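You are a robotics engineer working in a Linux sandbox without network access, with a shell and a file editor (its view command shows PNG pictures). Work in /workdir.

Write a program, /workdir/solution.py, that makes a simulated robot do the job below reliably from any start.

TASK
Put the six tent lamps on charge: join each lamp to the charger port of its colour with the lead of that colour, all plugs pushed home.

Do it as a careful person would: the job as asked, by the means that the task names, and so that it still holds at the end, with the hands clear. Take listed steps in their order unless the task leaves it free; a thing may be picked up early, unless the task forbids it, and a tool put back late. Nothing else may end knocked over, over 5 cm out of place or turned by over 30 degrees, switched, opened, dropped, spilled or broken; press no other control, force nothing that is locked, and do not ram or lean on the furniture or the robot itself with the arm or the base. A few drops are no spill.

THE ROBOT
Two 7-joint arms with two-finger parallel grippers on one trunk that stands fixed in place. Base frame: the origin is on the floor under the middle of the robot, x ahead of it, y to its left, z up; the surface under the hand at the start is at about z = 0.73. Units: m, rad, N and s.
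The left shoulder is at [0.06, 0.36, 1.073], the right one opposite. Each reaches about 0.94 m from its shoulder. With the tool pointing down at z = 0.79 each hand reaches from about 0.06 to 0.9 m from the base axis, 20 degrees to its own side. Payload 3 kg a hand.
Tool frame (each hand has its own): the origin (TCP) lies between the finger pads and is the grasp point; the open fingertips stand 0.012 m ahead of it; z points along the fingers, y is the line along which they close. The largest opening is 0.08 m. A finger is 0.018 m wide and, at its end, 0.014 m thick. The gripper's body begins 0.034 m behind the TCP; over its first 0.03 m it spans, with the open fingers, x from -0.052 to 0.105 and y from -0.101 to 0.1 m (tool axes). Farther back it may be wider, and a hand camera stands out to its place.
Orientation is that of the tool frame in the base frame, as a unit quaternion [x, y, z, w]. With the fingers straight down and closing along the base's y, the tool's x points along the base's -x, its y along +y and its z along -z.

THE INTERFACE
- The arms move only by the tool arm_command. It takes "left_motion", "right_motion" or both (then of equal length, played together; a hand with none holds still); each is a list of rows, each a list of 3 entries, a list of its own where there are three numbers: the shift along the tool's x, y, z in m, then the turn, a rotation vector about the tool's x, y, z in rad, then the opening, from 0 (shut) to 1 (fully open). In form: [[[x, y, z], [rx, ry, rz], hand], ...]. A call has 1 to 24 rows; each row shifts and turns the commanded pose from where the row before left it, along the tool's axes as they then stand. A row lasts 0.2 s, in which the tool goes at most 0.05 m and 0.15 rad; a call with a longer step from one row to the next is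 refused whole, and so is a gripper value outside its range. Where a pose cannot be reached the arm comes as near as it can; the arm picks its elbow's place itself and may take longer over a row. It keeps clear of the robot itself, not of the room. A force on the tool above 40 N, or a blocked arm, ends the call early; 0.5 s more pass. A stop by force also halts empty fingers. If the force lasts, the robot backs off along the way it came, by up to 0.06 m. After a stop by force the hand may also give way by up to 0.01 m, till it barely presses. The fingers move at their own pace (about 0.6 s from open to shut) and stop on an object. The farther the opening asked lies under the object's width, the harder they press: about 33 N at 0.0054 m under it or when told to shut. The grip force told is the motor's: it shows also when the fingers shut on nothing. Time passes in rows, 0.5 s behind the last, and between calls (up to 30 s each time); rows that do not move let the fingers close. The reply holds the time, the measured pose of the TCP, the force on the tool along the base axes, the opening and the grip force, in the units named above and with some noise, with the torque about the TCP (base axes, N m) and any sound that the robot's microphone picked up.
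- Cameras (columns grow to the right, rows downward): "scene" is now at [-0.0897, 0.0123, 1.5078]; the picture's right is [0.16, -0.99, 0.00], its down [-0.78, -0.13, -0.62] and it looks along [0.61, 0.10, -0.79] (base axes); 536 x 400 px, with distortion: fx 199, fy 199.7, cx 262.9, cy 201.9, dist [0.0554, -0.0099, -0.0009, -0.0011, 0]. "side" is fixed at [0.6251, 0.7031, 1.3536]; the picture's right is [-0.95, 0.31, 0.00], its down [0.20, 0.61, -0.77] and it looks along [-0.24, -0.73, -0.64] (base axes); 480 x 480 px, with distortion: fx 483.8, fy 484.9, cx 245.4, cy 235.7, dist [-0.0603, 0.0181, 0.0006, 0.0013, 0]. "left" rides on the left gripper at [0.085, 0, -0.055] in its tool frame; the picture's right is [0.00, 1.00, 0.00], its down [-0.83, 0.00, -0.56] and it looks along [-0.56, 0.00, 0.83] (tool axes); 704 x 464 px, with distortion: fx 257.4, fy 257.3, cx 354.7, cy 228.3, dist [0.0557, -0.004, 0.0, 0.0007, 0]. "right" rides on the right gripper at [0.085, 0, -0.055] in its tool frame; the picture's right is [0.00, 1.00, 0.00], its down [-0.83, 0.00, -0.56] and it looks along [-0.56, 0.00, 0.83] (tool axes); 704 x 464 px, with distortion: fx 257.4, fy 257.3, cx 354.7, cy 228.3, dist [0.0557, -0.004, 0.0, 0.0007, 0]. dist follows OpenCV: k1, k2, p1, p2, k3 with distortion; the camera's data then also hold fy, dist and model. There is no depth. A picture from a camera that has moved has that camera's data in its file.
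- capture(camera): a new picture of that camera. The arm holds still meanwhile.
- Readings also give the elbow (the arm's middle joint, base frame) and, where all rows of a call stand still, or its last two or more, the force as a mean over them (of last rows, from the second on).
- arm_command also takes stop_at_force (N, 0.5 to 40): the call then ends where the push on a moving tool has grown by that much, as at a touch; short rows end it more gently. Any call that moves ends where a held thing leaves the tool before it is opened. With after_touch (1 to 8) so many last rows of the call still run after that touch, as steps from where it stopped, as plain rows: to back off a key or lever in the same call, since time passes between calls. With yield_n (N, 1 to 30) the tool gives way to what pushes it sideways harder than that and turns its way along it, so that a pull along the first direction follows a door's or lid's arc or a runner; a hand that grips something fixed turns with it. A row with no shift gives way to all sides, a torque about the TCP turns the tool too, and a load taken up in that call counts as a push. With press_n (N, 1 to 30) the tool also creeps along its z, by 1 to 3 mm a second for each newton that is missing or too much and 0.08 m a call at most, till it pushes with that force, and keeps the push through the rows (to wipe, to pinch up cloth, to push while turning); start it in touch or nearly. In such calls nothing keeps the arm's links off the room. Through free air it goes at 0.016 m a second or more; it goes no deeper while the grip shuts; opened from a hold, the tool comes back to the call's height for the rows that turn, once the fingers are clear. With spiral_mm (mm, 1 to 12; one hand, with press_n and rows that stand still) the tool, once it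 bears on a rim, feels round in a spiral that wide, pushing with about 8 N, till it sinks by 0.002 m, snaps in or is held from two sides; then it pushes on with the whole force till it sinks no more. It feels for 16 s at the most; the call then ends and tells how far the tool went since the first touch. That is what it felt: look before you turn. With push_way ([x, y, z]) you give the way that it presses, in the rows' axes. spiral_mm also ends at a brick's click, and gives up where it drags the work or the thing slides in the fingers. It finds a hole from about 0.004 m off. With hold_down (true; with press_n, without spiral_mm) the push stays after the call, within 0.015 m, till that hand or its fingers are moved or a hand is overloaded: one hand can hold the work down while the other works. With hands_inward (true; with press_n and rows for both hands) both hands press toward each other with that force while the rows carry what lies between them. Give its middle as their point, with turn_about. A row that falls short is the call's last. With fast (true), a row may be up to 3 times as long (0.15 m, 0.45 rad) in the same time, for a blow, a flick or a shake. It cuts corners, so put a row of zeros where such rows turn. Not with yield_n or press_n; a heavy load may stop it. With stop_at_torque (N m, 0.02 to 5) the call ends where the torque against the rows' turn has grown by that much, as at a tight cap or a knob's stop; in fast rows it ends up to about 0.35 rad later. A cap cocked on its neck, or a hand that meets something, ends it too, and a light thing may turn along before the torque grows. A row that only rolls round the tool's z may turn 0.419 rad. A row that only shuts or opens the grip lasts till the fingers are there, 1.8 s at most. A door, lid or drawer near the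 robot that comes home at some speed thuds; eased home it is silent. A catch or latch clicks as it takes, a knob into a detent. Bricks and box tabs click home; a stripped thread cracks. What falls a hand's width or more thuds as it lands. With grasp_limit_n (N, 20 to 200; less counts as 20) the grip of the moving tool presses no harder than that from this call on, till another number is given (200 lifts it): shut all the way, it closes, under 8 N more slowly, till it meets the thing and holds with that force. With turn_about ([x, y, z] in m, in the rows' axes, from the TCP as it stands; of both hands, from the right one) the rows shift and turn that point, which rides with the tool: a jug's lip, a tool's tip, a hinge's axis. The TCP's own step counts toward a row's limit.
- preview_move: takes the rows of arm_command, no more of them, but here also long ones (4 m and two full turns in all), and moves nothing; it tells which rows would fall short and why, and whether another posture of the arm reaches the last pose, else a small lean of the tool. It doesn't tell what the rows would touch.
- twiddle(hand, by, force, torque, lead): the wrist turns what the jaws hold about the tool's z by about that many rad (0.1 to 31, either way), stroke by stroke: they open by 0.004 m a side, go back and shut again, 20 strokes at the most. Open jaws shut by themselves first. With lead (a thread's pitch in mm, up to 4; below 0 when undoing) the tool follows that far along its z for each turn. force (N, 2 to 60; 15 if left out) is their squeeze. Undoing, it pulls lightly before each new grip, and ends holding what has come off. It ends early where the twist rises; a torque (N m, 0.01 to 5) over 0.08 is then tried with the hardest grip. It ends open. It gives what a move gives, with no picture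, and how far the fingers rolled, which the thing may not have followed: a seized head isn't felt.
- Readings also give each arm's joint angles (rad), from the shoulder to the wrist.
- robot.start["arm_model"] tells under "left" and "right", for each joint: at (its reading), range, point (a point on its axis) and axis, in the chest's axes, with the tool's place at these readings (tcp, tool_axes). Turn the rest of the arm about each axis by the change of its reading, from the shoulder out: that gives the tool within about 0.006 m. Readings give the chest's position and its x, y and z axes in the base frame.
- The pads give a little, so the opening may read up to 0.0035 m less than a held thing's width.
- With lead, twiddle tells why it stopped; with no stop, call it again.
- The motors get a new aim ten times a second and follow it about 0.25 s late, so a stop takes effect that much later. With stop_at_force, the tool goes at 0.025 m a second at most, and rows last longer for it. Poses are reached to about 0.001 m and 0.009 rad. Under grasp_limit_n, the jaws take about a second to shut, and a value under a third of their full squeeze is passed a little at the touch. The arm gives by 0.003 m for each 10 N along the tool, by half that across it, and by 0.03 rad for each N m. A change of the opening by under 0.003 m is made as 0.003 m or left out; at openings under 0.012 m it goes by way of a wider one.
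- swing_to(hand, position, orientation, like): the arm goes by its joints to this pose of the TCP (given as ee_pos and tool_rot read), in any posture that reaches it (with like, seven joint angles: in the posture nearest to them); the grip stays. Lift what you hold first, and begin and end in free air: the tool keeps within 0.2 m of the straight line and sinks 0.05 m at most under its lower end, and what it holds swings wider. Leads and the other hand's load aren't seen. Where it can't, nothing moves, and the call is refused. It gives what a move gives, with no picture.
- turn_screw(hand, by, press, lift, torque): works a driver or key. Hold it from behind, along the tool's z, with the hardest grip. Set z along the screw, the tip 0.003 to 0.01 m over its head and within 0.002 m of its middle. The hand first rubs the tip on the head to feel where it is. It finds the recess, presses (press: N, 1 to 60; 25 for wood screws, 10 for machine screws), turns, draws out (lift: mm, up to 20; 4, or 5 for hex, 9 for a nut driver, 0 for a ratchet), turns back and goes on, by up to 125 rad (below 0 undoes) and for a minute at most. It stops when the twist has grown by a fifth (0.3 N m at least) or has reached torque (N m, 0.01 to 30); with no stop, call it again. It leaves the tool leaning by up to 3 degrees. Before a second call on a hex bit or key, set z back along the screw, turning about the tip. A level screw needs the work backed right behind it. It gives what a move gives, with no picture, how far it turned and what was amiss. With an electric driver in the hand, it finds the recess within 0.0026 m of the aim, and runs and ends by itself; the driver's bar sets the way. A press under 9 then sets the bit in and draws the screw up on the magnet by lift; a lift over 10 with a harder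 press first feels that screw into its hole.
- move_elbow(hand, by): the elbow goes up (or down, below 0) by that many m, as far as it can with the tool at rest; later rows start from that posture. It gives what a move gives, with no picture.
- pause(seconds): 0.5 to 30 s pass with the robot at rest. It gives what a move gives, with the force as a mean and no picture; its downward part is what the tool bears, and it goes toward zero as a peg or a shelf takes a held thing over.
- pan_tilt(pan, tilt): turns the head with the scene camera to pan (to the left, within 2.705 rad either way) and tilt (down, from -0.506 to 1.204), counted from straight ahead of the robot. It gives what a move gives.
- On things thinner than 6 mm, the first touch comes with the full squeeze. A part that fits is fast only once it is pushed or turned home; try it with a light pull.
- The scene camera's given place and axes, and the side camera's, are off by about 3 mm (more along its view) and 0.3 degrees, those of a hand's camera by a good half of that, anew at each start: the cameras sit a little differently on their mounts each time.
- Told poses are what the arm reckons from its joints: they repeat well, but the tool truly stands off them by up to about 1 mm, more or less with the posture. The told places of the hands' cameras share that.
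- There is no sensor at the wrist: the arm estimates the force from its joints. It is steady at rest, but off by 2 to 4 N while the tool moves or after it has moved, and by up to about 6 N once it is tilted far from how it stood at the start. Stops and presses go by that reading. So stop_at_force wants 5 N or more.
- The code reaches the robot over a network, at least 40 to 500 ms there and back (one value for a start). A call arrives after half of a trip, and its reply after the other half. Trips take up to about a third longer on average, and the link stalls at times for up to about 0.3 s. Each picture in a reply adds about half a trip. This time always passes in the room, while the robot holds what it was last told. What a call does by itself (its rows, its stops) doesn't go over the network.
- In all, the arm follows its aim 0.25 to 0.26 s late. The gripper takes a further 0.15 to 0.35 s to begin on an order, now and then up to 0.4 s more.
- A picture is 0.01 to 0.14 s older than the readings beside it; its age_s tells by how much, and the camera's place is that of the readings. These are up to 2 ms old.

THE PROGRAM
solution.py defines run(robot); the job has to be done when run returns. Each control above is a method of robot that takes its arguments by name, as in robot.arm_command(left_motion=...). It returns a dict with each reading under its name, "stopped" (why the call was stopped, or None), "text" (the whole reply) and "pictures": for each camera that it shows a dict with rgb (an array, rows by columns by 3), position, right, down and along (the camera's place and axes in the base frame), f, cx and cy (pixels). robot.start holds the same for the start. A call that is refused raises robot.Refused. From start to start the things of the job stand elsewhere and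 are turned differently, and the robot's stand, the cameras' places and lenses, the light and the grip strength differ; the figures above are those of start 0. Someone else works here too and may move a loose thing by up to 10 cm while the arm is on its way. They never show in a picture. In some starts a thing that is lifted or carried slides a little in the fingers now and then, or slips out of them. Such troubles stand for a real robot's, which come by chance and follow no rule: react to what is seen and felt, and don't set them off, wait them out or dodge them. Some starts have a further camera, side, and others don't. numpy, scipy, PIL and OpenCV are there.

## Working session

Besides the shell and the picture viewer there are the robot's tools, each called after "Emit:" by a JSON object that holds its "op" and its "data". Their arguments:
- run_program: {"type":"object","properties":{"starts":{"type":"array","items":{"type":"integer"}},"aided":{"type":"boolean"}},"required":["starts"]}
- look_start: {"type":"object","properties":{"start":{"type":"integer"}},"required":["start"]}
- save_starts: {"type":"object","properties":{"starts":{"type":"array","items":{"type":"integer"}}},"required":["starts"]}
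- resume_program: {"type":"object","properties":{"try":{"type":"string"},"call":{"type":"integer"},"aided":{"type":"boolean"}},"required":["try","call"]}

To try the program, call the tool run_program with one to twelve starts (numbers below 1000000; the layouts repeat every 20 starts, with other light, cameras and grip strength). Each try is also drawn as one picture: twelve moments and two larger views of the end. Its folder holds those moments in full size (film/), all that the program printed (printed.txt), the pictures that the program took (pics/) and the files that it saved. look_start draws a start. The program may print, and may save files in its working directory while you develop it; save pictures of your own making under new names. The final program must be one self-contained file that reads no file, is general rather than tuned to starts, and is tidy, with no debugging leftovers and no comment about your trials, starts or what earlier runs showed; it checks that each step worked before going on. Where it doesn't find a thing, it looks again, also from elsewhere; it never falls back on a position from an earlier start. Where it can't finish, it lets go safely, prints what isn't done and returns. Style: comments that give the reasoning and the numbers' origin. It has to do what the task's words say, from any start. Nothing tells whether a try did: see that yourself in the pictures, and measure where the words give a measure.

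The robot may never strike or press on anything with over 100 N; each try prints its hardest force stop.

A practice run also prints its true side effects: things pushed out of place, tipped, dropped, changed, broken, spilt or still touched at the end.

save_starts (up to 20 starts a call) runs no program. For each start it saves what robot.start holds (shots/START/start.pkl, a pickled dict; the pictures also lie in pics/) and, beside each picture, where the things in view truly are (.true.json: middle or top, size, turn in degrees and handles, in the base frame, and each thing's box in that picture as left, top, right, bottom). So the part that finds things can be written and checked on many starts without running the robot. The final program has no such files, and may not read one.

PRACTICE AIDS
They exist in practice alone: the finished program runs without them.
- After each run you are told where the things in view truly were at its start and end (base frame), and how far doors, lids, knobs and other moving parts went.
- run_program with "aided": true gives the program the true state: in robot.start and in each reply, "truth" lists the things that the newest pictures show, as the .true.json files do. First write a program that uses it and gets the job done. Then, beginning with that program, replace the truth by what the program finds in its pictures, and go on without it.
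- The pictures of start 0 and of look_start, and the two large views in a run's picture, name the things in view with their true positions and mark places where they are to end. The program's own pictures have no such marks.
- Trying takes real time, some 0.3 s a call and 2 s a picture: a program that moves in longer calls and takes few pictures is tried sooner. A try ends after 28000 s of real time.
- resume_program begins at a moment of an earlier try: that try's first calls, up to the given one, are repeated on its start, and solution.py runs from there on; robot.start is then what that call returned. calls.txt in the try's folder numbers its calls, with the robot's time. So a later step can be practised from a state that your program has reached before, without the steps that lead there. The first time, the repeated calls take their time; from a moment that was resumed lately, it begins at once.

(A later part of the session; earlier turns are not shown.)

```bash
cd /workdir && cat src/d_table.py src/e_rig.py
```

```text
# ------------------------------------------------------------------------ the charger and lamps

class Block:
    """An upright box on the table, round a point: so far in front, behind and to each side."""

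    def __init__(self, origin, yaw, front, back, half, top):
        self.origin, self.top = np.append(origin[:2], 0), top
        self.rows = turned(UP * yaw).T
        self.low, self.high = np.array([-front, -half, TABLE]), np.array([back, half, top])

    def corners(self, spare=0.0):
        return self.origin + box_corners(*zip(self.low - spare, self.high + spare)) @ self.rows

    def gap(self, points):
        """Distance of points from the box, below zero inside it."""
        local = (points - self.origin) @ self.rows.T
        out = np.maximum(self.low - local, local - self.high)
        return np.linalg.norm(np.maximum(out, 0), axis=-1) + np.minimum(out.max(-1), 0)


def row_yaw(holes):
    """The direction square to the line of ports, away from the robot."""
    ports = np.array([point for (kind, _), point in holes.items() if kind == 'port'])
    return -np.arctan(np.polyfit(ports[:, 1], ports[:, 0], 1)[0])


def row_blocks(holes, filled):
    """The charger, the lamps in their racks, and the plugs that stand in them."""
    ports = np.array([point for (kind, _), point in holes.items() if kind == 'port'])
    blocks = [Block(ports.mean(0), row_yaw(holes), 0.029, 0.075, 0.12, FACE['port'])]
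    for key, point in holes.items():
        if key[0] == 'lamp':
            blocks += [Block(point, 0, 0.029, 0.029, 0.029, FACE['lamp']),
                       Block(point, 0, 0.042, 0.042, 0.046, TABLE + 0.022)]
        if key in filled:
            blocks.append(Block(point, 0, 0.007, 0.007, 0.007, point[2] + 0.04))
    return blocks


def table_outline(views, point):
    """Corners of as much of the table as the views show: the grey surface round this point."""
    plan = Plan(point - [0.45, 0.95, 0], point + [0.45, 0.95, 0], 0.002)
    wood = np.zeros(plan.shape, np.uint8)
    for view in views:
        rgb, seen = view.warp(plan.points(TABLE))
        relative = cv2.GaussianBlur(rgb, (0, 0), 1.0) / table_grey(view)
        high, low = relative.max(-1), relative.min(-1)
        wood |= seen & (high - low < 0.13 * high) & (low > 0.62) & (high < 1.45)
    wood = cv2.morphologyEx(wood, cv2.MORPH_OPEN, np.ones((5, 5), np.uint8))
    wood = cv2.morphologyEx(wood, cv2.MORPH_CLOSE, np.ones((9, 9), np.uint8))
    parts, _ = ndimage.label(cv2.morphologyEx(wood, cv2.MORPH_OPEN, np.ones((21, 21), np.uint8)))
    largest = np.bincount(parts[parts > 0]).argmax()
    inner = ndimage.binary_erosion(parts == largest, iterations=3)
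    return plan.place(cv2.convexHull(np.argwhere(inner).astype(np.int32))[:, 0])


# ----------------------------------------------------------------------------- leads on the table

# A plug, along its axis from the middle of its body: pin, body (13 mm square), strain relief.
PIN_TIP, BODY, RELIEF, PLUG_HALF = 0.023, 0.0138, 0.024, 0.0065
LYING = TABLE + PLUG_HALF
CABLE_LENGTH = 0.43


class TableMap:
    """What lies on the table, from one or more views, drawn at the height of a lying plug's axis."""

    def __init__(self, views, blocks, outline, plan):
        self.plan = plan
        points = plan.points(LYING)
        inside = np.zeros(plan.shape, np.uint8)
        cv2.fillConvexPoly(inside, plan.index(outline)[:, ::-1].round().astype(np.int32), 1)
        best = np.full(plan.shape, np.inf)
        self.layers = {colour: np.zeros(plan.shape, np.float32) for colour in COLOURS}
        self.eye = np.zeros(plan.shape + (3,), np.float32)
        self.rgb = np.zeros(plan.shape + (3,), np.float32)
        for view in views:
            clear = view.clear.copy()
            for block in blocks:
                view.hide(block.corners(0.002), clear)
            rgb, seen = view.warp(points, clear)
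            sight = points - view.position
            cost = np.linalg.norm(sight, axis=-1) ** 2 / -sight[..., 2]
            seen &= (inside > 0) & (cost < 0.8)
            if not seen.any():
                continue
            grey = table_grey(view)
            # Shading and vignetting change slowly. The upper quartile over 0.1 m follows them,
            # and neither the leads nor their shadows.
            bright = (rgb / grey).min(-1)
            skip = round(0.005 / plan.cell)
            coarse = np.where(seen, bright, np.median(bright[seen]))[::skip, ::skip]
            light = cv2.resize(ndimage.percentile_filter(coarse, 72, size=21), plan.shape[::-1]).clip(0.5)
            use = seen & (cost < best)
            for colour, layer in paint_layers(rgb, grey, light).items():
                self.layers[colour][use] = layer[use]
            best[use], self.eye[use], self.rgb[use] = cost[use], view.position, rgb[use]
        self.seen = np.isfinite(best)
        self.inland = ndimage.distance_transform_edt(inside) * plan.cell

    def leads(self, without=None):
        return np.minimum(sum(layer for colour, layer in self.layers.items() if colour != without), 1)

    def crowd(self, colour):
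        """How much of the other leads lies within a finger's reach of each place."""
        return cv2.GaussianBlur(self.leads(without=colour), (0, 0), 0.018 / self.plan.cell)

    def lumps(self, layer):
        """The plugs without their cables: what a 9 mm disc fits into."""
        size = round(0.009 / self.plan.cell) | 1
        return cv2.morphologyEx(layer, cv2.MORPH_OPEN, cv2.getStructuringElement(cv2.MORPH_ELLIPSE, (size, size)))

    def share(self, layer, point, yaw, along, across):
        """How much of two mirrored strips beside a point is covered in this layer."""
        u, v = np.meshgrid(np.linspace(*along, 15), np.outer((1, -1), np.linspace(*across, 12)))
        return self.plan.sample(layer, point + u[..., None] * heading(yaw) + v[..., None] * heading(yaw + np.pi / 2)).mean()

    def solids(self):
        """Each lead's pixels, without colour fringes and without the white pins of the others."""
        solids = {}
        for colour, layer in self.layers.items():
            mask = cv2.GaussianBlur(layer, (0, 0), 1.0) > 0.35
            parts, _ = ndimage.label(mask, np.ones((3, 3)))
            solids[colour] = mask & (np.bincount(parts.ravel())[parts] > (110 if colour == 'white' else 50))
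        return solids

    def lie(self, colour):
        """How this lead lies among the others. Each one that passes over it cuts its picture in two."""
        own = self.solids[colour]
        others = np.any([self.solids[name] for name in COLOURS if name != colour], axis=0)
        joined = ndimage.binary_dilation(own, iterations=4) & ~ndimage.binary_dilation(others) | own
        pieces, _ = ndimage.label(np.pad(joined | ~self.seen, 1, constant_values=True), np.ones((3, 3)))
        pieces = pieces[1:-1, 1:-1]
        touching = np.unique(pieces[own & ndimage.binary_dilation(others, iterations=4)])
        return Record(touched=len(touching) > 0, covered=max(len(touching) - 1, 0),
                      centre=self.plan.place(np.argwhere(own).mean(0) if own.any() else 0),
                      free=lambda point: (pieces[own] == self.plan.sample(pieces, point[None], order=0)).mean())

    def cable_points(self, colour):
        """Points along the middle of this lead's cable, each with the cable's direction."""
        layer, cell = self.layers[colour], self.plan.cell
        thin = (cv2.GaussianBlur(layer, (0, 0), 0.0015 / cell) > 0.45) & (cv2.GaussianBlur(layer, (0, 0), 0.0055 / cell) < 0.45)
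        cells = self.plan.place(np.argwhere(thin & (self.inland > 0.02)))
        found = []
        for place in cells:
            if all(np.linalg.norm(place - point[:2]) > 0.005 for point, _ in found):
                near = cells[np.linalg.norm(cells - place, axis=1) < 0.009]
                if len(near) * cell ** 2 > 0.000035:      # 12 mm of cable at the least
                    spread, ways = np.linalg.eigh(np.cov(near.T))
                    if spread[1] > 4 * spread[0]:
                        found.append((np.append(near.mean(0), TABLE), np.arctan2(ways[1, 1], ways[0, 1])))
        return found

    def plug_misfit(self, colour, spot, eye):
        """Seen minus expected outline of a plug at spot = (x, y, direction of its pin)."""
        u, v = np.mgrid[-0.029:0.0281:0.001, -0.012:0.0121:0.001]
        along, across = heading(spot[2])[:2], heading(spot[2] + np.pi / 2)[:2]
        # Seen at a slant, the body's sides add to its outline, evenly about its middle.
        slant = (spot[:2] - eye[:2]) / (eye[2] - LYING)
        sideways, endways = abs(slant @ across), abs(slant @ along)
        round_gain = np.hypot(1, sideways)
        half = 0.0035 * (1 + sideways) + 0.003 * round_gain

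        def bar(low, high, width):
            return np.prod([ramp(d, -0.0012, 0.0012) for d in (u - low, high - u, width - abs(v))], axis=0)

        shape = np.maximum.reduce([bar(-BODY - 0.005 * endways, BODY + 0.004 * endways, half),
                                   bar(-RELIEF, 0, (0.0045 + 0.13 * (u + BODY)) * round_gain),
                                   bar(-0.04, 0, 0.002 * round_gain)])
        pin = bar(BODY - 0.002, PIN_TIP, 0.0023 * round_gain) * (1 - shape)
        points = spot[:2] + u[..., None] * along + v[..., None] * across
        own = self.plan.sample(self.layers[colour], points)
        white = own if colour == 'white' else self.plan.sample(self.layers['white'], points)
        other = sum(self.plan.sample(self.layers[c], points) for c in PAINT if c != colour) + white * (colour != 'white')
        misfit = (own - shape - (pin if colour == 'white' else 0)) * (1 - 0.6 * shape * np.minimum(other, 1))
        return np.append(misfit, 0.7 * pin * (1 - white)) / np.sqrt((shape ** 2).sum())

    def plugs(self, colour, count):
        """The best fits of a lying plug of this colour, at most count of them."""
        cell = self.plan.cell
        thick = cv2.GaussianBlur(self.layers[colour], (0, 0), 0.0055 / cell)
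        size = 2 * int(0.005 / cell) + 1
        peaks = np.argwhere((thick > 0.5) & (thick == cv2.dilate(thick, np.ones((size, size), np.uint8))))
        fits = []
        for index in sorted(peaks, key=lambda i: -thick[tuple(i)])[:8]:
            eye, start = self.eye[tuple(index)], self.plan.place(index)
            if not self.seen[tuple(index)]:
                continue
            yaw = min(np.arange(24) * np.pi / 12,
                      key=lambda a: (self.plug_misfit(colour, np.append(start, a), eye) ** 2).sum())
            for guess in (yaw, yaw + np.pi):
                scale = np.array([0.001, 0.001, 0.07])
                origin = np.append(start, guess) - 10 * scale
                fit = optimize.least_squares(lambda x: self.plug_misfit(colour, origin + x * scale, eye),
                                             np.full(3, 10.0), diff_step=0.03, xtol=2e-3, ftol=1e-3, max_nfev=20)
                x, y, angle = origin + fit.x * scale
                fits.append(Record(colour=colour, point=np.array([x, y, LYING]), yaw=wrapped(angle),
                                   quality=1 - 2 * fit.cost))
        found = []
        for plug in sorted(fits, key=lambda p: -p.quality):
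            if plug.quality > 0.55 and all(np.linalg.norm(plug.point - p.point) > 0.0115 for p in found):
                found.append(plug)
        return found[:count]


# ---------------------------------------------------------------------------------- the robot

SIDE = {'left': 1, 'right': -1}
OTHER = {'left': 'right', 'right': 'left'}
FULL_OPENING = 0.08
# Shoulder to wrist: 0.72 m with the arm straight and 0.18 m with the elbow at its stop, less a margin.
REACH, FOLDED = 0.70, 0.21

# The hand as spheres (x, y, z, radius) in the tool frame: the edges of the palm, the box on its
# back, the camera and the wrist.
HAND_BODY = np.array(
    [(x * s, y, z, 0.0) for y in np.linspace(-0.1, 0.1, 21) for s in (1, -1)
     for x, z in ((0.018, -0.034), (0.03, -0.055), (0.032, -0.08), (0.032, -0.1))]
    + [(-0.052, y, z, 0.0) for y in (-0.017, 0.017) for z in (-0.046, -0.07, -0.1)]
    + [(*CAMERA, 0.024), (0, 0, -0.13, 0.048), (0, 0, -0.17, 0.05), (0, 0, -0.22, 0.06)])


def hand_gap(pose, blocks, opening=0.02):
    """The least distance between the hand at this pose and the blocks."""
    fingers = [(0, s * (opening / 2 + 0.007), z, 0.011) for s in (1, -1) for z in (0.004, -0.015)]
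    body = np.r_[HAND_BODY, fingers]
    points = pose[:3] + body[:, :3] @ axes(pose).T
    return min((block.gap(points) - body[:, 3]).min() for block in blocks)


def camera_pose(place, yaw, pitch):
    """The pose that puts the hand's camera at this place."""
    pose = pose_at(place, yaw, pitch)
    return shifted(pose, -axes(pose) @ CAMERA)


def parked(hand):
    """High and to the side, out of the other hand's way."""
    return pose_at([0.4, 0.55 * SIDE[hand], 1.1], 0, 20 * DEG)


class Setback(Exception):
    """A step did not work; the job goes on from a new look at the table."""


class Rig:
    """Absolute poses on top of the robot's relative rows."""

    def __init__(self, robot):
        self.robot, self.reading = robot, robot.start
        self.aim = {hand: np.zeros(6) for hand in SIDE}
        self.aim = {hand: self.pose(hand) for hand in SIDE}
        self.opening = {hand: FULL_OPENING for hand in SIDE}
        self.mount = {hand: np.zeros(6) for hand in SIDE}
        self.shoulder = {hand: np.add(robot.start['chest position'], robot.start['arm_model'][hand]['point'][1])
                         for hand in SIDE}
        self.posture = {hand: robot.start[hand + '_joint angles'] for hand in SIDE}
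        self.sounds = []

    def call(self, control, **arguments):
        """Use a control and keep its reply. False if it was refused, in which case nothing moved."""
        try:
            self.reading = control(**arguments)
        except self.robot.Refused:
            return False
        self.sounds += [line for line in self.reading['text'].splitlines() if line.startswith('heard')]
        return True

    def heard(self, sound, since):
        return any(sound in line for line in self.sounds[since:])

    def pose(self, hand):
        """The measured pose, with the yaw on the same turn as the aim's."""
        yaw, roll, pitch = (Rotation.from_quat(self.reading[hand + '_tool_rot'])
                            * Rotation.from_matrix(DOWN)).as_euler('ZXY')
        return pose_at(self.reading[hand + '_ee_pos'], self.aim[hand][3] + wrapped(yaw - self.aim[hand][3]), pitch, roll)

    def width(self, hand):
        return self.reading[hand + '_grip_width']

    def force(self, hand):
        return np.array(self.reading[hand + '_ft_force'])

    def stretch(self, hand, pose):
        """From shoulder to wrist, which is 0.207 m behind the TCP and 0.088 m to the side."""
        fingers = axes(pose)[:, 2]
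        span = pose[:3] - 0.207 * fingers - self.shoulder[hand]
        return np.hypot(span @ fingers, np.linalg.norm(np.cross(span, fingers)) - 0.088)

    def in_reach(self, hand, pose, farthest=REACH - 0.02):
        """A pose in free air, moved toward the shoulder or away from it till the arm can take it."""
        outward = (pose[:3] - self.shoulder[hand]) * [1, 1, 0]
        for _ in range(60):
            stretch = self.stretch(hand, pose)
            if FOLDED < stretch < farthest:
                break
            pose = shifted(pose, (0.005 if stretch <= FOLDED else -0.005) * outward / np.linalg.norm(outward))
        return pose

    def row(self, hand, first, last):
        frame = axes(first)
        return [((last - first)[:3] @ frame).tolist(),
                Rotation.from_matrix(frame.T @ axes(last)).as_rotvec().tolist(),
                float(self.opening[hand] / FULL_OPENING)]

    def steps(self, hand, way, step=0.045):
        """Poses one row apart along a way, which bends round the shoulder where it comes too near."""
        poses = [self.aim[hand]]
        for first, last in zip((self.aim[hand], *way), way):
            for pose in blend(first, last, step):
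                poses += blend(poses[-1], self.in_reach(hand, pose, np.inf), 0.049)
        return poses

    def play(self, tracks, **options):
        """Run lists of poses, one row apart. False if something stopped a hand on its way."""
        length = max(map(len, tracks.values()))
        tracks = {hand: poses + poses[-1:] * (length - len(poses)) for hand, poses in tracks.items()}
        for at in range(0, length - 1, 24):
            parts = {hand: poses[at:at + 25] for hand, poses in tracks.items()}
            motions = {hand + '_motion': [self.row(hand, a, b) for a, b in zip(poses, poses[1:])]
                       for hand, poses in parts.items()}
            if not self.call(self.robot.arm_command, **motions, **options):
                return False
            self.aim.update({hand: poses[-1] for hand, poses in parts.items()})
            # Rows count from the commanded pose, which the robot resets where it is held up.
            short = [hand for hand in parts if self.reading['stopped'] or f'{hand} hand out of reach' in self.reading['text']]
            self.aim.update({hand: self.pose(hand) for hand in short})
            if short:
                return False
        return True

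    def move(self, hand, *way, step=0.045, **options):
        return self.play({hand: self.steps(hand, way, step)}, **options)

    def move_both(self, ways):
        return self.play({hand: self.steps(hand, way) for hand, way in ways.items()})

    def glide(self, hand, pose):
        """Move with a smooth start and stop. A hanging lead swings with a period of 1.4 s; a
        raised-cosine speed over three periods leaves about 1 % of the way as swing."""
        first = self.aim[hand]
        time = np.linspace(0, 1, 1 + max(20, 2 * len(blend(first, pose))))[1:]
        return self.move(hand, *(first + share * (pose - first) for share in time - np.sin(2 * np.pi * time) / (2 * np.pi)))

    def grip(self, hand, opening):
        """Gives the width that results. A stop by force halts the fingers, so they are told again."""
        for _ in range(3):
            self.opening[hand] = opening
            if self.play({hand: [self.aim[hand]] * 2}):
                break
        return self.width(hand)

    def swing_out_elbow(self, hand):
        """With the elbow upright, tilting the fingers forward bends the wrist back to its stop.
        With the elbow off to one side, the wrist rolls over instead and keeps 0.4 rad in hand."""
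        line = self.aim[hand][:3] - self.shoulder[hand]
        aside = np.cross(line, self.reading[hand + '_elbow'] - self.shoulder[hand])[2] / np.hypot(*line[:2])
        if abs(aside) < 0.18:
            self.call(self.robot.move_elbow, hand=hand, by=-0.09)

    def rise(self, hand, height):
        """Go straight up. If the elbow has strayed so low that it bars the way, raise it first."""
        for _ in range(3):
            aim = self.aim[hand]
            if aim[2] > height - 0.005 or self.move(hand, self.in_reach(hand, shifted(aim, (height - aim[2]) * UP))):
                return
            self.call(self.robot.move_elbow, hand=hand, by=0.2)

    def settle(self, hand, pose):
        """Go to a pose high in free air, in the upright posture that the arm had at the start. This
        pose is absolute, so it also ends the drift that relative rows gather at every stop."""
        if self.call(self.robot.swing_to, hand=hand, position=pose[:3].tolist(), like=self.posture[hand],
                     orientation=Rotation.from_matrix(axes(pose)).as_quat().tolist()):
            self.aim[hand] = pose
            if self.reading['stopped']:
                self.aim[hand] = self.pose(hand)
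        else:
            self.move(hand, pose)

    def look(self, hand):
        pose = self.pose(hand)
        view = View(self.robot.capture(camera=hand)['pictures'][hand], hand, pose[:3], axes(pose), self.width(hand))
        view.remount(self.mount[hand])
        return view
```

```bash
cd /workdir && cat src/f_grasps.py && sed -n 1,300p src/g_job.py
```

```text
# ------------------------------------------------------------------------------ ways to take hold

# A lying plug is taken with the fingers leaning 45 degrees over its cable. Leaning 45 degrees the
# other way then stands it upright, so no regrasp is needed. More lean would put the palm on the
# table. Less lean needs less room behind the plug, but lowers the camera at the hole.
LEANS = (45 * DEG, 35 * DEG)
PLUG_OPENING, CABLE_OPENING = 0.02, 0.028
# What the shut jaws read. A plug is held across its flats or its corners; between these lies a plug
# with a cable caught beside it. A cable sinks into the pads, but reads wide if it is held askew.
PLUG_WIDTHS = ((0.0105, 0.0145), (0.016, 0.0185))
CABLE_WIDTHS = ((0.0002, 0.02),)
CLEARANCE = 0.006


def wrist_yaw(hand, yaw):
    """The turn of this yaw that the wrist can do: 200 degrees inward, 160 outward."""
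    return SIDE[hand] * (wrapped(SIDE[hand] * yaw + 20 * DEG) - 20 * DEG)


def plug_grasp(hand, point, yaw, lean):
    """The fingertips' lowest edge is 1 mm over the table. The pads sit 6 mm behind the body's middle,
    so that the fingertips are still 4 mm off the face when the plug is home."""
    return pose_at([*(point - 0.006 * heading(yaw))[:2], TABLE + 0.016], wrist_yaw(hand, yaw + np.pi), lean)


def cable_grasp(hand, point, yaw, pitch):
    """The fingertips' lowest edge, 12 mm ahead of the TCP, comes down on the table beside the cable."""
    pose = pose_at(point - 0.0005 * UP, wrist_yaw(hand, yaw), pitch)
    return shifted(pose, -axes(pose) @ [-0.009 * np.sign(pitch), 0, 0.012])


def backed_off(pose, distance):
    """Back along the fingers, and a little higher."""
    return shifted(pose, distance * (0.3 * UP - 0.8 * axes(pose)[:, 2]))


def hold_of(plug, pose):
    """How a lying plug sits in a hand that has closed on it: the jaws centre it between them."""
    return Record(tip=(plug.point + PIN_TIP * heading(plug.yaw) - pose[:3]) @ axes(pose) * [1, 0, 1], lean=pose[4])


USUAL_HOLD = hold_of(Record(point=LYING * UP, yaw=0.0), plug_grasp('left', LYING * UP, 0.0, LEANS[0]))


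def upright(hold, place):
    """The pose that holds a plug upright with its tip at this place."""
    pose = pose_at(place, 0, hold.lean - 90 * DEG)
    return shifted(pose, -axes(pose) @ hold.tip)


def room(pose, blocks):
    """The hand's least distance from the blocks at a grasp and on its way there."""
    return min(hand_gap(backed_off(pose, distance), blocks) for distance in (0, 0.03, 0.06))


# ------------------------------------------------------------------------------------ the job

HOLES = [(kind, colour) for colour in COLOURS for kind in FACE]
PIN = PIN_TIP - BODY
AT_LATCH = 0.005                           # how far a pin goes in before the latch resists
HANG = np.array([0.05, 0.0, -0.455])       # the lower plug's tip, from a level hand that holds the upper one
# Where the pin tries for its hole. The hole catches it from 2 mm off. The jaws centre the plug
# along y, so the doubt is mostly along x.
PECKS = 0.003 * np.array([(0, 0, 0), (1, 0, 0), (-1, 0, 0), (2, 0, 0), (-2, 0, 0), (0, 1, 0), (0, -1, 0),
                          (1, 1, 0), (1, -1, 0), (-1, -1, 0), (-1, 1, 0), (3, 0, 0)])
ROUNDS = 36                                # three for each plug


def mate(key):
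    """The hole for the other end of the same lead."""
    return 'lamp' if key[0] == 'port' else 'port', key[1]


class Job:
    def __init__(self, robot):
        self.rig = Rig(robot)
        self.holes, self.filled, self.doubtful = {}, set(), set()
        self.failures, self.spots = [], {colour: [] for colour in COLOURS}
        self.holding = None

    # ---- looking

    def look_from(self, middle, apart, height, yaw, pitch):
        """A picture from each hand, the cameras so far to either side of a point."""
        rig = self.rig
        rig.move_both({hand: [rig.in_reach(hand, camera_pose([middle[0], middle[1] + side * apart, height], side * yaw, pitch))]
                       for hand, side in SIDE.items()})
        return [rig.look(hand) for hand in SIDE]

    def look_down(self, shift=(-0.06, 0.0), apart=0.2):
        """Both hands look straight down from 0.34 m, one on each half of the table."""
        return self.look_from(self.middle[:2] + shift, apart, TABLE + 0.34, 0, 32 * DEG)

    def look_at_row(self):
        """The hands stand in front of the row, so that the fingers hide none of it."""
        return self.look_from(self.middle[:2] - [0.04, 0], 0.18, TABLE + 0.33, 0, 14 * DEG)

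    def find_row(self):
        """Find the twelve holes and the table, and calibrate the hand cameras on the holes."""
        rig, views, sightings = self.rig, [], []

        def survey(*where):
            for view in self.look_from(*where):
                views.append(view)
                sightings.extend((view, key, pixel) for key, pixel in find_holes(view).items())
            if sightings:
                self.holes, rig.mount = adjust(sightings)
            return [point for (kind, _), point in self.holes.items() if kind == 'port']

        rig.opening = {hand: PLUG_OPENING for hand in SIDE}
        for middle in ((0.6, 0.0), (0.45, 0.1), (0.72, -0.1), (0.72, 0.15), (0.45, -0.15)):
            ports = survey(middle, 0.2, TABLE + 0.4, 0, 12 * DEG)
            if len(ports) >= 4:
                break
        else:
            raise Setback('the charger was not found')
        middle = np.mean(ports, axis=0)[:2]
        survey(middle - [0.01, 0], 0.2, TABLE + 0.32, 70 * DEG, 20 * DEG)
        for shift in ((-0.04, 0), (-0.08, 0.06), (-0.01, -0.06), (-0.08, -0.06), (-0.01, 0.06)):
            ports = survey(middle + shift, 0.18, TABLE + 0.31, 0, 14 * DEG)
            if all(sum(seen == key for _, seen, _ in sightings) >= 2 for key in HOLES):
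                break
        self.middle = np.mean(ports, axis=0)
        views += self.look_down()
        self.outline = table_outline(views, self.middle)
        return views[-2:]

    def blocks(self):
        return row_blocks(self.holes, self.filled)

    def table_map(self, views):
        """From beyond the table's edge to the row, and a lead's length past the outer lamps."""
        return TableMap(views, self.blocks(), self.outline, Plan(self.middle - [0.34, 0.62, 0], self.middle + [0.04, 0.62, 0]))

    def review_holes(self, views):
        """A hole that shows open has no plug in it, and one that shows elsewhere has been moved."""
        for view in views:
            for key, pixel in find_holes(view).items():
                point = view.on_plane(pixel, FACE[key[0]])
                off = np.linalg.norm(point - self.holes.get(key, point + UP))
                if key in self.filled and off < 0.003:
                    self.filled.remove(key)
                elif key not in self.filled and 0.006 < off < 0.12:
                    self.holes[key] = point

    # ---- choosing

    def strain(self, hand, pose):
        """A cost for poses near the end of the arm's reach or of the wrist's turn."""
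        stretch = self.rig.stretch(hand, pose)
        if not FOLDED + 0.005 < stretch < REACH:
            return np.inf
        return ramp(stretch, 0.55, REACH) + ramp(-stretch, -0.3, -FOLDED) + 1.5 * ramp(SIDE[hand] * pose[3], 100 * DEG, 140 * DEG)

    def history(self, hand, point):
        """A cost for trying again what has failed at this place."""
        return sum((3 if hand == who else 1.5) for who, where in self.failures if np.linalg.norm((where - point)[:2]) < 0.015)

    def hole_strain(self, hand, key):
        return self.strain(hand, upright(USUAL_HOLD, self.holes[key] - PIN * UP))

    def plug_options(self, table, plugs, key):
        leads, lumps, blocks = table.leads(), table.lumps(table.leads()), self.blocks()
        for plug in plugs:
            # A cable is in the way only under the fingertips, a plug under their slanting sides too.
            clutter = (5 * table.share(leads, plug.point, plug.yaw, (-0.01, 0.006), (0.0115, 0.025))
                       + 8 * table.share(lumps, plug.point, plug.yaw, (-0.02, 0.013), (0.0115, 0.026))
                       + 10 * table.share(table.leads(without=plug.colour), plug.point, plug.yaw, (-RELIEF, BODY - 0.002), (0, 0.006)))
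            partner = next((other.point for other in plugs if other is not plug), plug.point)
            for hand, lean in itertools.product(SIDE, LEANS):
                grasp = plug_grasp(hand, plug.point, plug.yaw, lean)
                gap = room(grasp, blocks)
                if gap > CLEARANCE:
                    cost = (self.strain(hand, grasp) + self.hole_strain(hand, key) + self.history(hand, plug.point)
                            + clutter + 2 * (1 - plug.quality) + LEANS[0] - lean + 0.5 * ramp(-gap, -0.025, 0))
                    yield Record(cost=cost, step=self.connect, hand=hand, key=key, at=plug.point, plug=plug, lean=lean, partner=partner)

    def cable_options(self, table, plugs, key):
        leads, blocks, rated = table.leads(), self.blocks(), []
        for point, yaw in table.cable_points(key[1]):
            # The shorter end is at least as long as the way to the nearest plug.
            shorter = min((np.linalg.norm(point - plug.point) - RELIEF for plug in plugs), default=0.02)
            second_strand = table.share(leads, point, yaw, (-0.005, 0.005), (0.005, 0.012))
            for askew in np.radians([0, 25, -25, 42, -42, 58, -58]) if shorter > 0.01 else ():
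                beside = table.share(leads, point, yaw + askew, (-0.007, 0.007), (0.011, 0.029))
                for hand, turn, pitch in itertools.product(SIDE, (0, np.pi), (-12 * DEG, -21 * DEG)):
                    grasp = cable_grasp(hand, point, yaw + askew + turn, pitch)
                    cost = (1.5 + self.strain(hand, grasp) + self.history(hand, point) + 8 * (beside + second_strand) + 1.2 * askew ** 2
                            + 0.2 * abs(grasp[3]) + 0.5 * abs(pitch) + 0.5 * ramp(-shorter, -0.2, 0))
                    rated.append(Record(cost=cost, step=self.move_lead, hand=hand, key=key, at=point, grasp=grasp,
                                        length=CABLE_LENGTH - shorter))
        rated = sorted((option for option in rated if np.isfinite(option.cost)), key=lambda option: option.cost)
        gaps = ((hand_gap(option.grasp, blocks, CABLE_OPENING), option) for option in rated)
        for gap, option in itertools.islice((pair for pair in gaps if pair[0] > CLEARANCE), 30):
            option.cost += ramp(-gap, -0.02, 0)
            yield option

    def first_end_options(self, table, colour):
        """Ways to begin a lead. One that lies under others would drag them along, so it waits.

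        Where leads are woven, one has to come out from under. Its bend stays a hook, so the best plug
        is one from which more than half of the lead lies bare; lifting it by the cable is the worst."""
        key, plugs, lie = ('port', colour), table.plugs(colour, 2), table.lie(colour)
        options = list(self.plug_options(table, plugs, key))
        for option in options if lie.covered else ():
            option.cost += 3 * ramp(-lie.free(option.at), -0.6, -0.4) + self.way_out(option, lie).cost
        if min((option.cost for option in options), default=np.inf) > 2.5:
            for option in self.cable_options(table, plugs, key):
                option.cost += 2 * lie.touched + 4 * bool(lie.covered)
                options.append(option)
        laying = {hand: self.free_spot(table, colour, hand).cost for hand in {option.hand for option in options}}
        for option in options:
            option.cost += (1.5 + 0.5 * lie.covered) * bool(lie.covered) + laying[option.hand]
        return options

    def second_end_options(self, table, key):
        """Ways to finish a lead. Another one that lies across it would be carried onto the lamps."""
        plugs, covered = table.plugs(key[1], 1), bool(table.lie(key[1]).covered)
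        options = list(self.plug_options(table, plugs, key))
        for option in options:
            option.cost += 6 * covered
        if key[0] == 'lamp':
            port = self.holes[mate(key)]
            options += [Record(cost=3 + 1.5 * len(self.spots[key[1]]) + self.hole_strain(hand, mate(key)) + self.history(hand, port),
                               step=self.lay_again, hand=hand, key=mate(key), at=port,
                               partner=plugs[0].point if plugs else port) for hand in SIDE]
        return options

    def next_step(self, table):
        """The cheapest step. A lead with one end plugged in is finished first, as it lies on top."""
        wanted = [key for key in HOLES if key not in self.filled and key in self.holes and mate(key) in self.holes]
        options = [option for key in wanted if mate(key) in self.filled for option in self.second_end_options(table, key)]
        if min((option.cost for option in options), default=np.inf) > 11:
            options = [option for key in wanted if key[0] == 'port' and mate(key) not in self.filled
                       for option in self.first_end_options(table, key[1])]
        return min((option for option in options if option.cost < 16), key=lambda option: option.cost, default=None)

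    def way_out(self, option, lie):
        """The place to which a covered lead is drawn before it is lifted: along the row and away from
        its other plug, by its whole length if the hand can reach so far."""
        for far in np.linspace(0.42, 0, 8):
            point = np.array([np.clip(lie.centre[0], self.middle[0] - 0.19, self.middle[0] - 0.13),
                              option.partner[1] + np.copysign(far, lie.centre[1] - option.partner[1]), TABLE + 0.1])
            if abs(point[1] - self.middle[1]) < 0.55 and self.rig.stretch(option.hand, pose_at(point - HANG)) < REACH - 0.02:
                break
        return Record(cost=8 * (0.42 - far), point=point)

    def free_spot(self, table, colour, hand):
        """A place for this hand to lay a plug, from which either hand can take it to its lamp.

        It lies well to one side of the port: from straight in front, the cable would loop over the
        hand and hang across its own hole. The cable draws the plug about 25 mm toward the port."""
        port, blocks = self.holes['port', colour], self.blocks()
        crowd, spots = table.crowd(colour), []
        for ahead, aside, side in itertools.product((0.19, 0.205, 0.22), (0.13, 0.155, 0.18), (1, -1)):
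            point, yaw = np.array([port[0] - ahead, port[1] + side * aside, LYING]), np.arctan2(side * aside, -ahead)
            lying = point - 0.025 * heading(yaw)
            taker = min(self.strain(other, plug_grasp(other, lying, yaw, LEANS[1])) + self.hole_strain(other, ('lamp', colour))
                        for other in SIDE)
            gap = room(plug_grasp(hand, lying, yaw, LEANS[1]), blocks)
            inland = table.plan.sample(table.inland, point[None])[0]
            busy = table.plan.sample(crowd, lying[None])[0]
            used = sum(np.linalg.norm(point - earlier) < 0.04 for earlier in self.spots[colour])
            cost = (min(taker, 5) + min(self.strain(hand, pose_at(point - HANG + 0.03 * UP)), 3) + 10 * busy + 0.7 * used
                    + 1.5 * ramp(-gap, -0.04, 0) + 2 * ramp(-inland, -0.055, -0.015) + 3 * abs(aside - 0.15))
            spots.append(Record(cost=cost, point=point, yaw=yaw, side=side))
        return min(spots, key=lambda spot: spot.cost)

    def free_line(self, table, colour, hand, length):
        """The ends of a line for this hand to lay a whole lead along, its plugs toward the middle.

        The plugs land up to 45 mm to either side of it. At 0.175 m before the row that leaves room
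        for the palm beside the row, and keeps the lead from sliding over the table's edge."""
        crowd = table.crowd(colour)
        lines = [np.linspace([0, start, 0], [0, start + length, 0], 8) * SIDE[hand] + [self.middle[0] - 0.175, self.middle[1], TABLE]
                 for start in (0.08, 0.12, 0.04, 0.16, 0.0, 0.2, -0.04)]
        line = min(lines, key=lambda points: 10 * np.average(table.plan.sample(crowd, points), weights=range(8, 0, -1))
                   + min(self.strain(hand, plug_grasp(hand, points[0], -SIDE[hand] * np.pi / 2, LEANS[0])), 3))
        return line[0], line[-1]

    # ---- taking hold and carrying

    def must(self, done, what):
        if not done:
            raise Setback(what)

    def approach(self, hand, pose, opening):
        """Come down to a pose from above the standing cables, while the other hand makes room."""
        rig, other = self.rig, OTHER[hand]
        rig.opening[hand] = opening
        above = rig.in_reach(hand, shifted(pose, (TABLE + 0.24 - pose[2]) * UP))
        self.must(rig.move_both({other: [parked(other)], hand: [above, pose]}), 'the hand could not get there')

    def feel_down(self, hand, grasp, distance=0.02):
        """Go the last of the way to a grasp slowly, and stop at a touch."""
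        rig = self.rig
        self.must(rig.move(hand, backed_off(grasp, distance)), 'the hand could not get down')
        if not rig.move(hand, grasp, step=0.002, stop_at_force=8):
            self.must(np.linalg.norm((rig.pose(hand) - grasp)[:3]) < 0.005, 'something is under the fingers')
            rig.move(hand, shifted(rig.aim[hand], 0.0005 * UP))       # so that the fingers don't scrape

    def close(self, hand, widths):
        """Close, and check by the width what the jaws have."""
        width = self.rig.grip(hand, 0)
        self.must(any(low < width < high for low, high in widths), 'the jaws closed on the wrong width')
        self.holding = widths

    def carry(self, hand, *way, smooth=False, step=0.045):
        rig = self.rig
        way = [rig.in_reach(hand, pose) for pose in way]
        done = rig.glide(hand, *way) if smooth else rig.move(hand, *way, step=step)
        self.must(rig.width(hand) > self.holding[0][0], 'the lead slipped out')
        self.must(done, 'the hand was held up')

    def close_up(self, hand, point):
        return TableMap([self.rig.look(hand)], self.blocks(), self.outline, Plan(point - 0.06, point + 0.06, 0.0005))

    def same_plug(self, hand, plug, within):
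        """The plug as the hand sees it now, or None if it is not about where it was."""
        return next((other for other in self.close_up(hand, plug.point).plugs(plug.colour, 2)
                     if np.linalg.norm(other.point - plug.point) < within and abs(wrapped(other.yaw - plug.yaw)) < 25 * DEG), None)

    def pick_plug(self, hand, plug, lean):
        """Take a lying plug. It is looked at from close by, and once more between the fingers,
        because the hand can shift it by its cable on the way down."""
        rig = self.rig

        def grasp():
            pose = plug_grasp(hand, plug.point, plug.yaw, lean)
            pose[3] = rig.aim[hand][3] + wrapped(pose[3] - rig.aim[hand][3])
            return pose

        self.approach(hand, backed_off(plug_grasp(hand, plug.point, plug.yaw, lean), 0.065), PLUG_OPENING)
        plug = self.same_plug(hand, plug, 0.012)
        self.must(plug, 'the plug is not where it was')
        self.feel_down(hand, grasp())
        before, now = plug, self.same_plug(hand, plug, 0.02)
        if now and now.quality > 0.82:            # in the fingers' shadow a poor fit misleads
            plug = now
        if np.linalg.norm(plug.point - before.point) > 0.0025:
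            rig.move(hand, shifted(rig.aim[hand], 0.004 * UP))
            self.feel_down(hand, grasp(), 0.005)
        self.close(hand, PLUG_WIDTHS)
        self.hold = hold_of(plug, rig.pose(hand))

    def lift_out(self, option, table):
        """Lift the held plug till the whole lead hangs free."""
        rig, hand, lie = self.rig, option.hand, table.lie(option.key[1])
        self.carry(hand, shifted(rig.aim[hand], 0.1 * UP))
        if lie.covered:
            # Lifted on the spot, it would stand the other lead on end, to topple over the table's edge.
            top = pose_at(self.way_out(option, lie).point - HANG)
            self.carry(hand, pose_at([*top[:2], TABLE + 0.24]), step=0.02)
```

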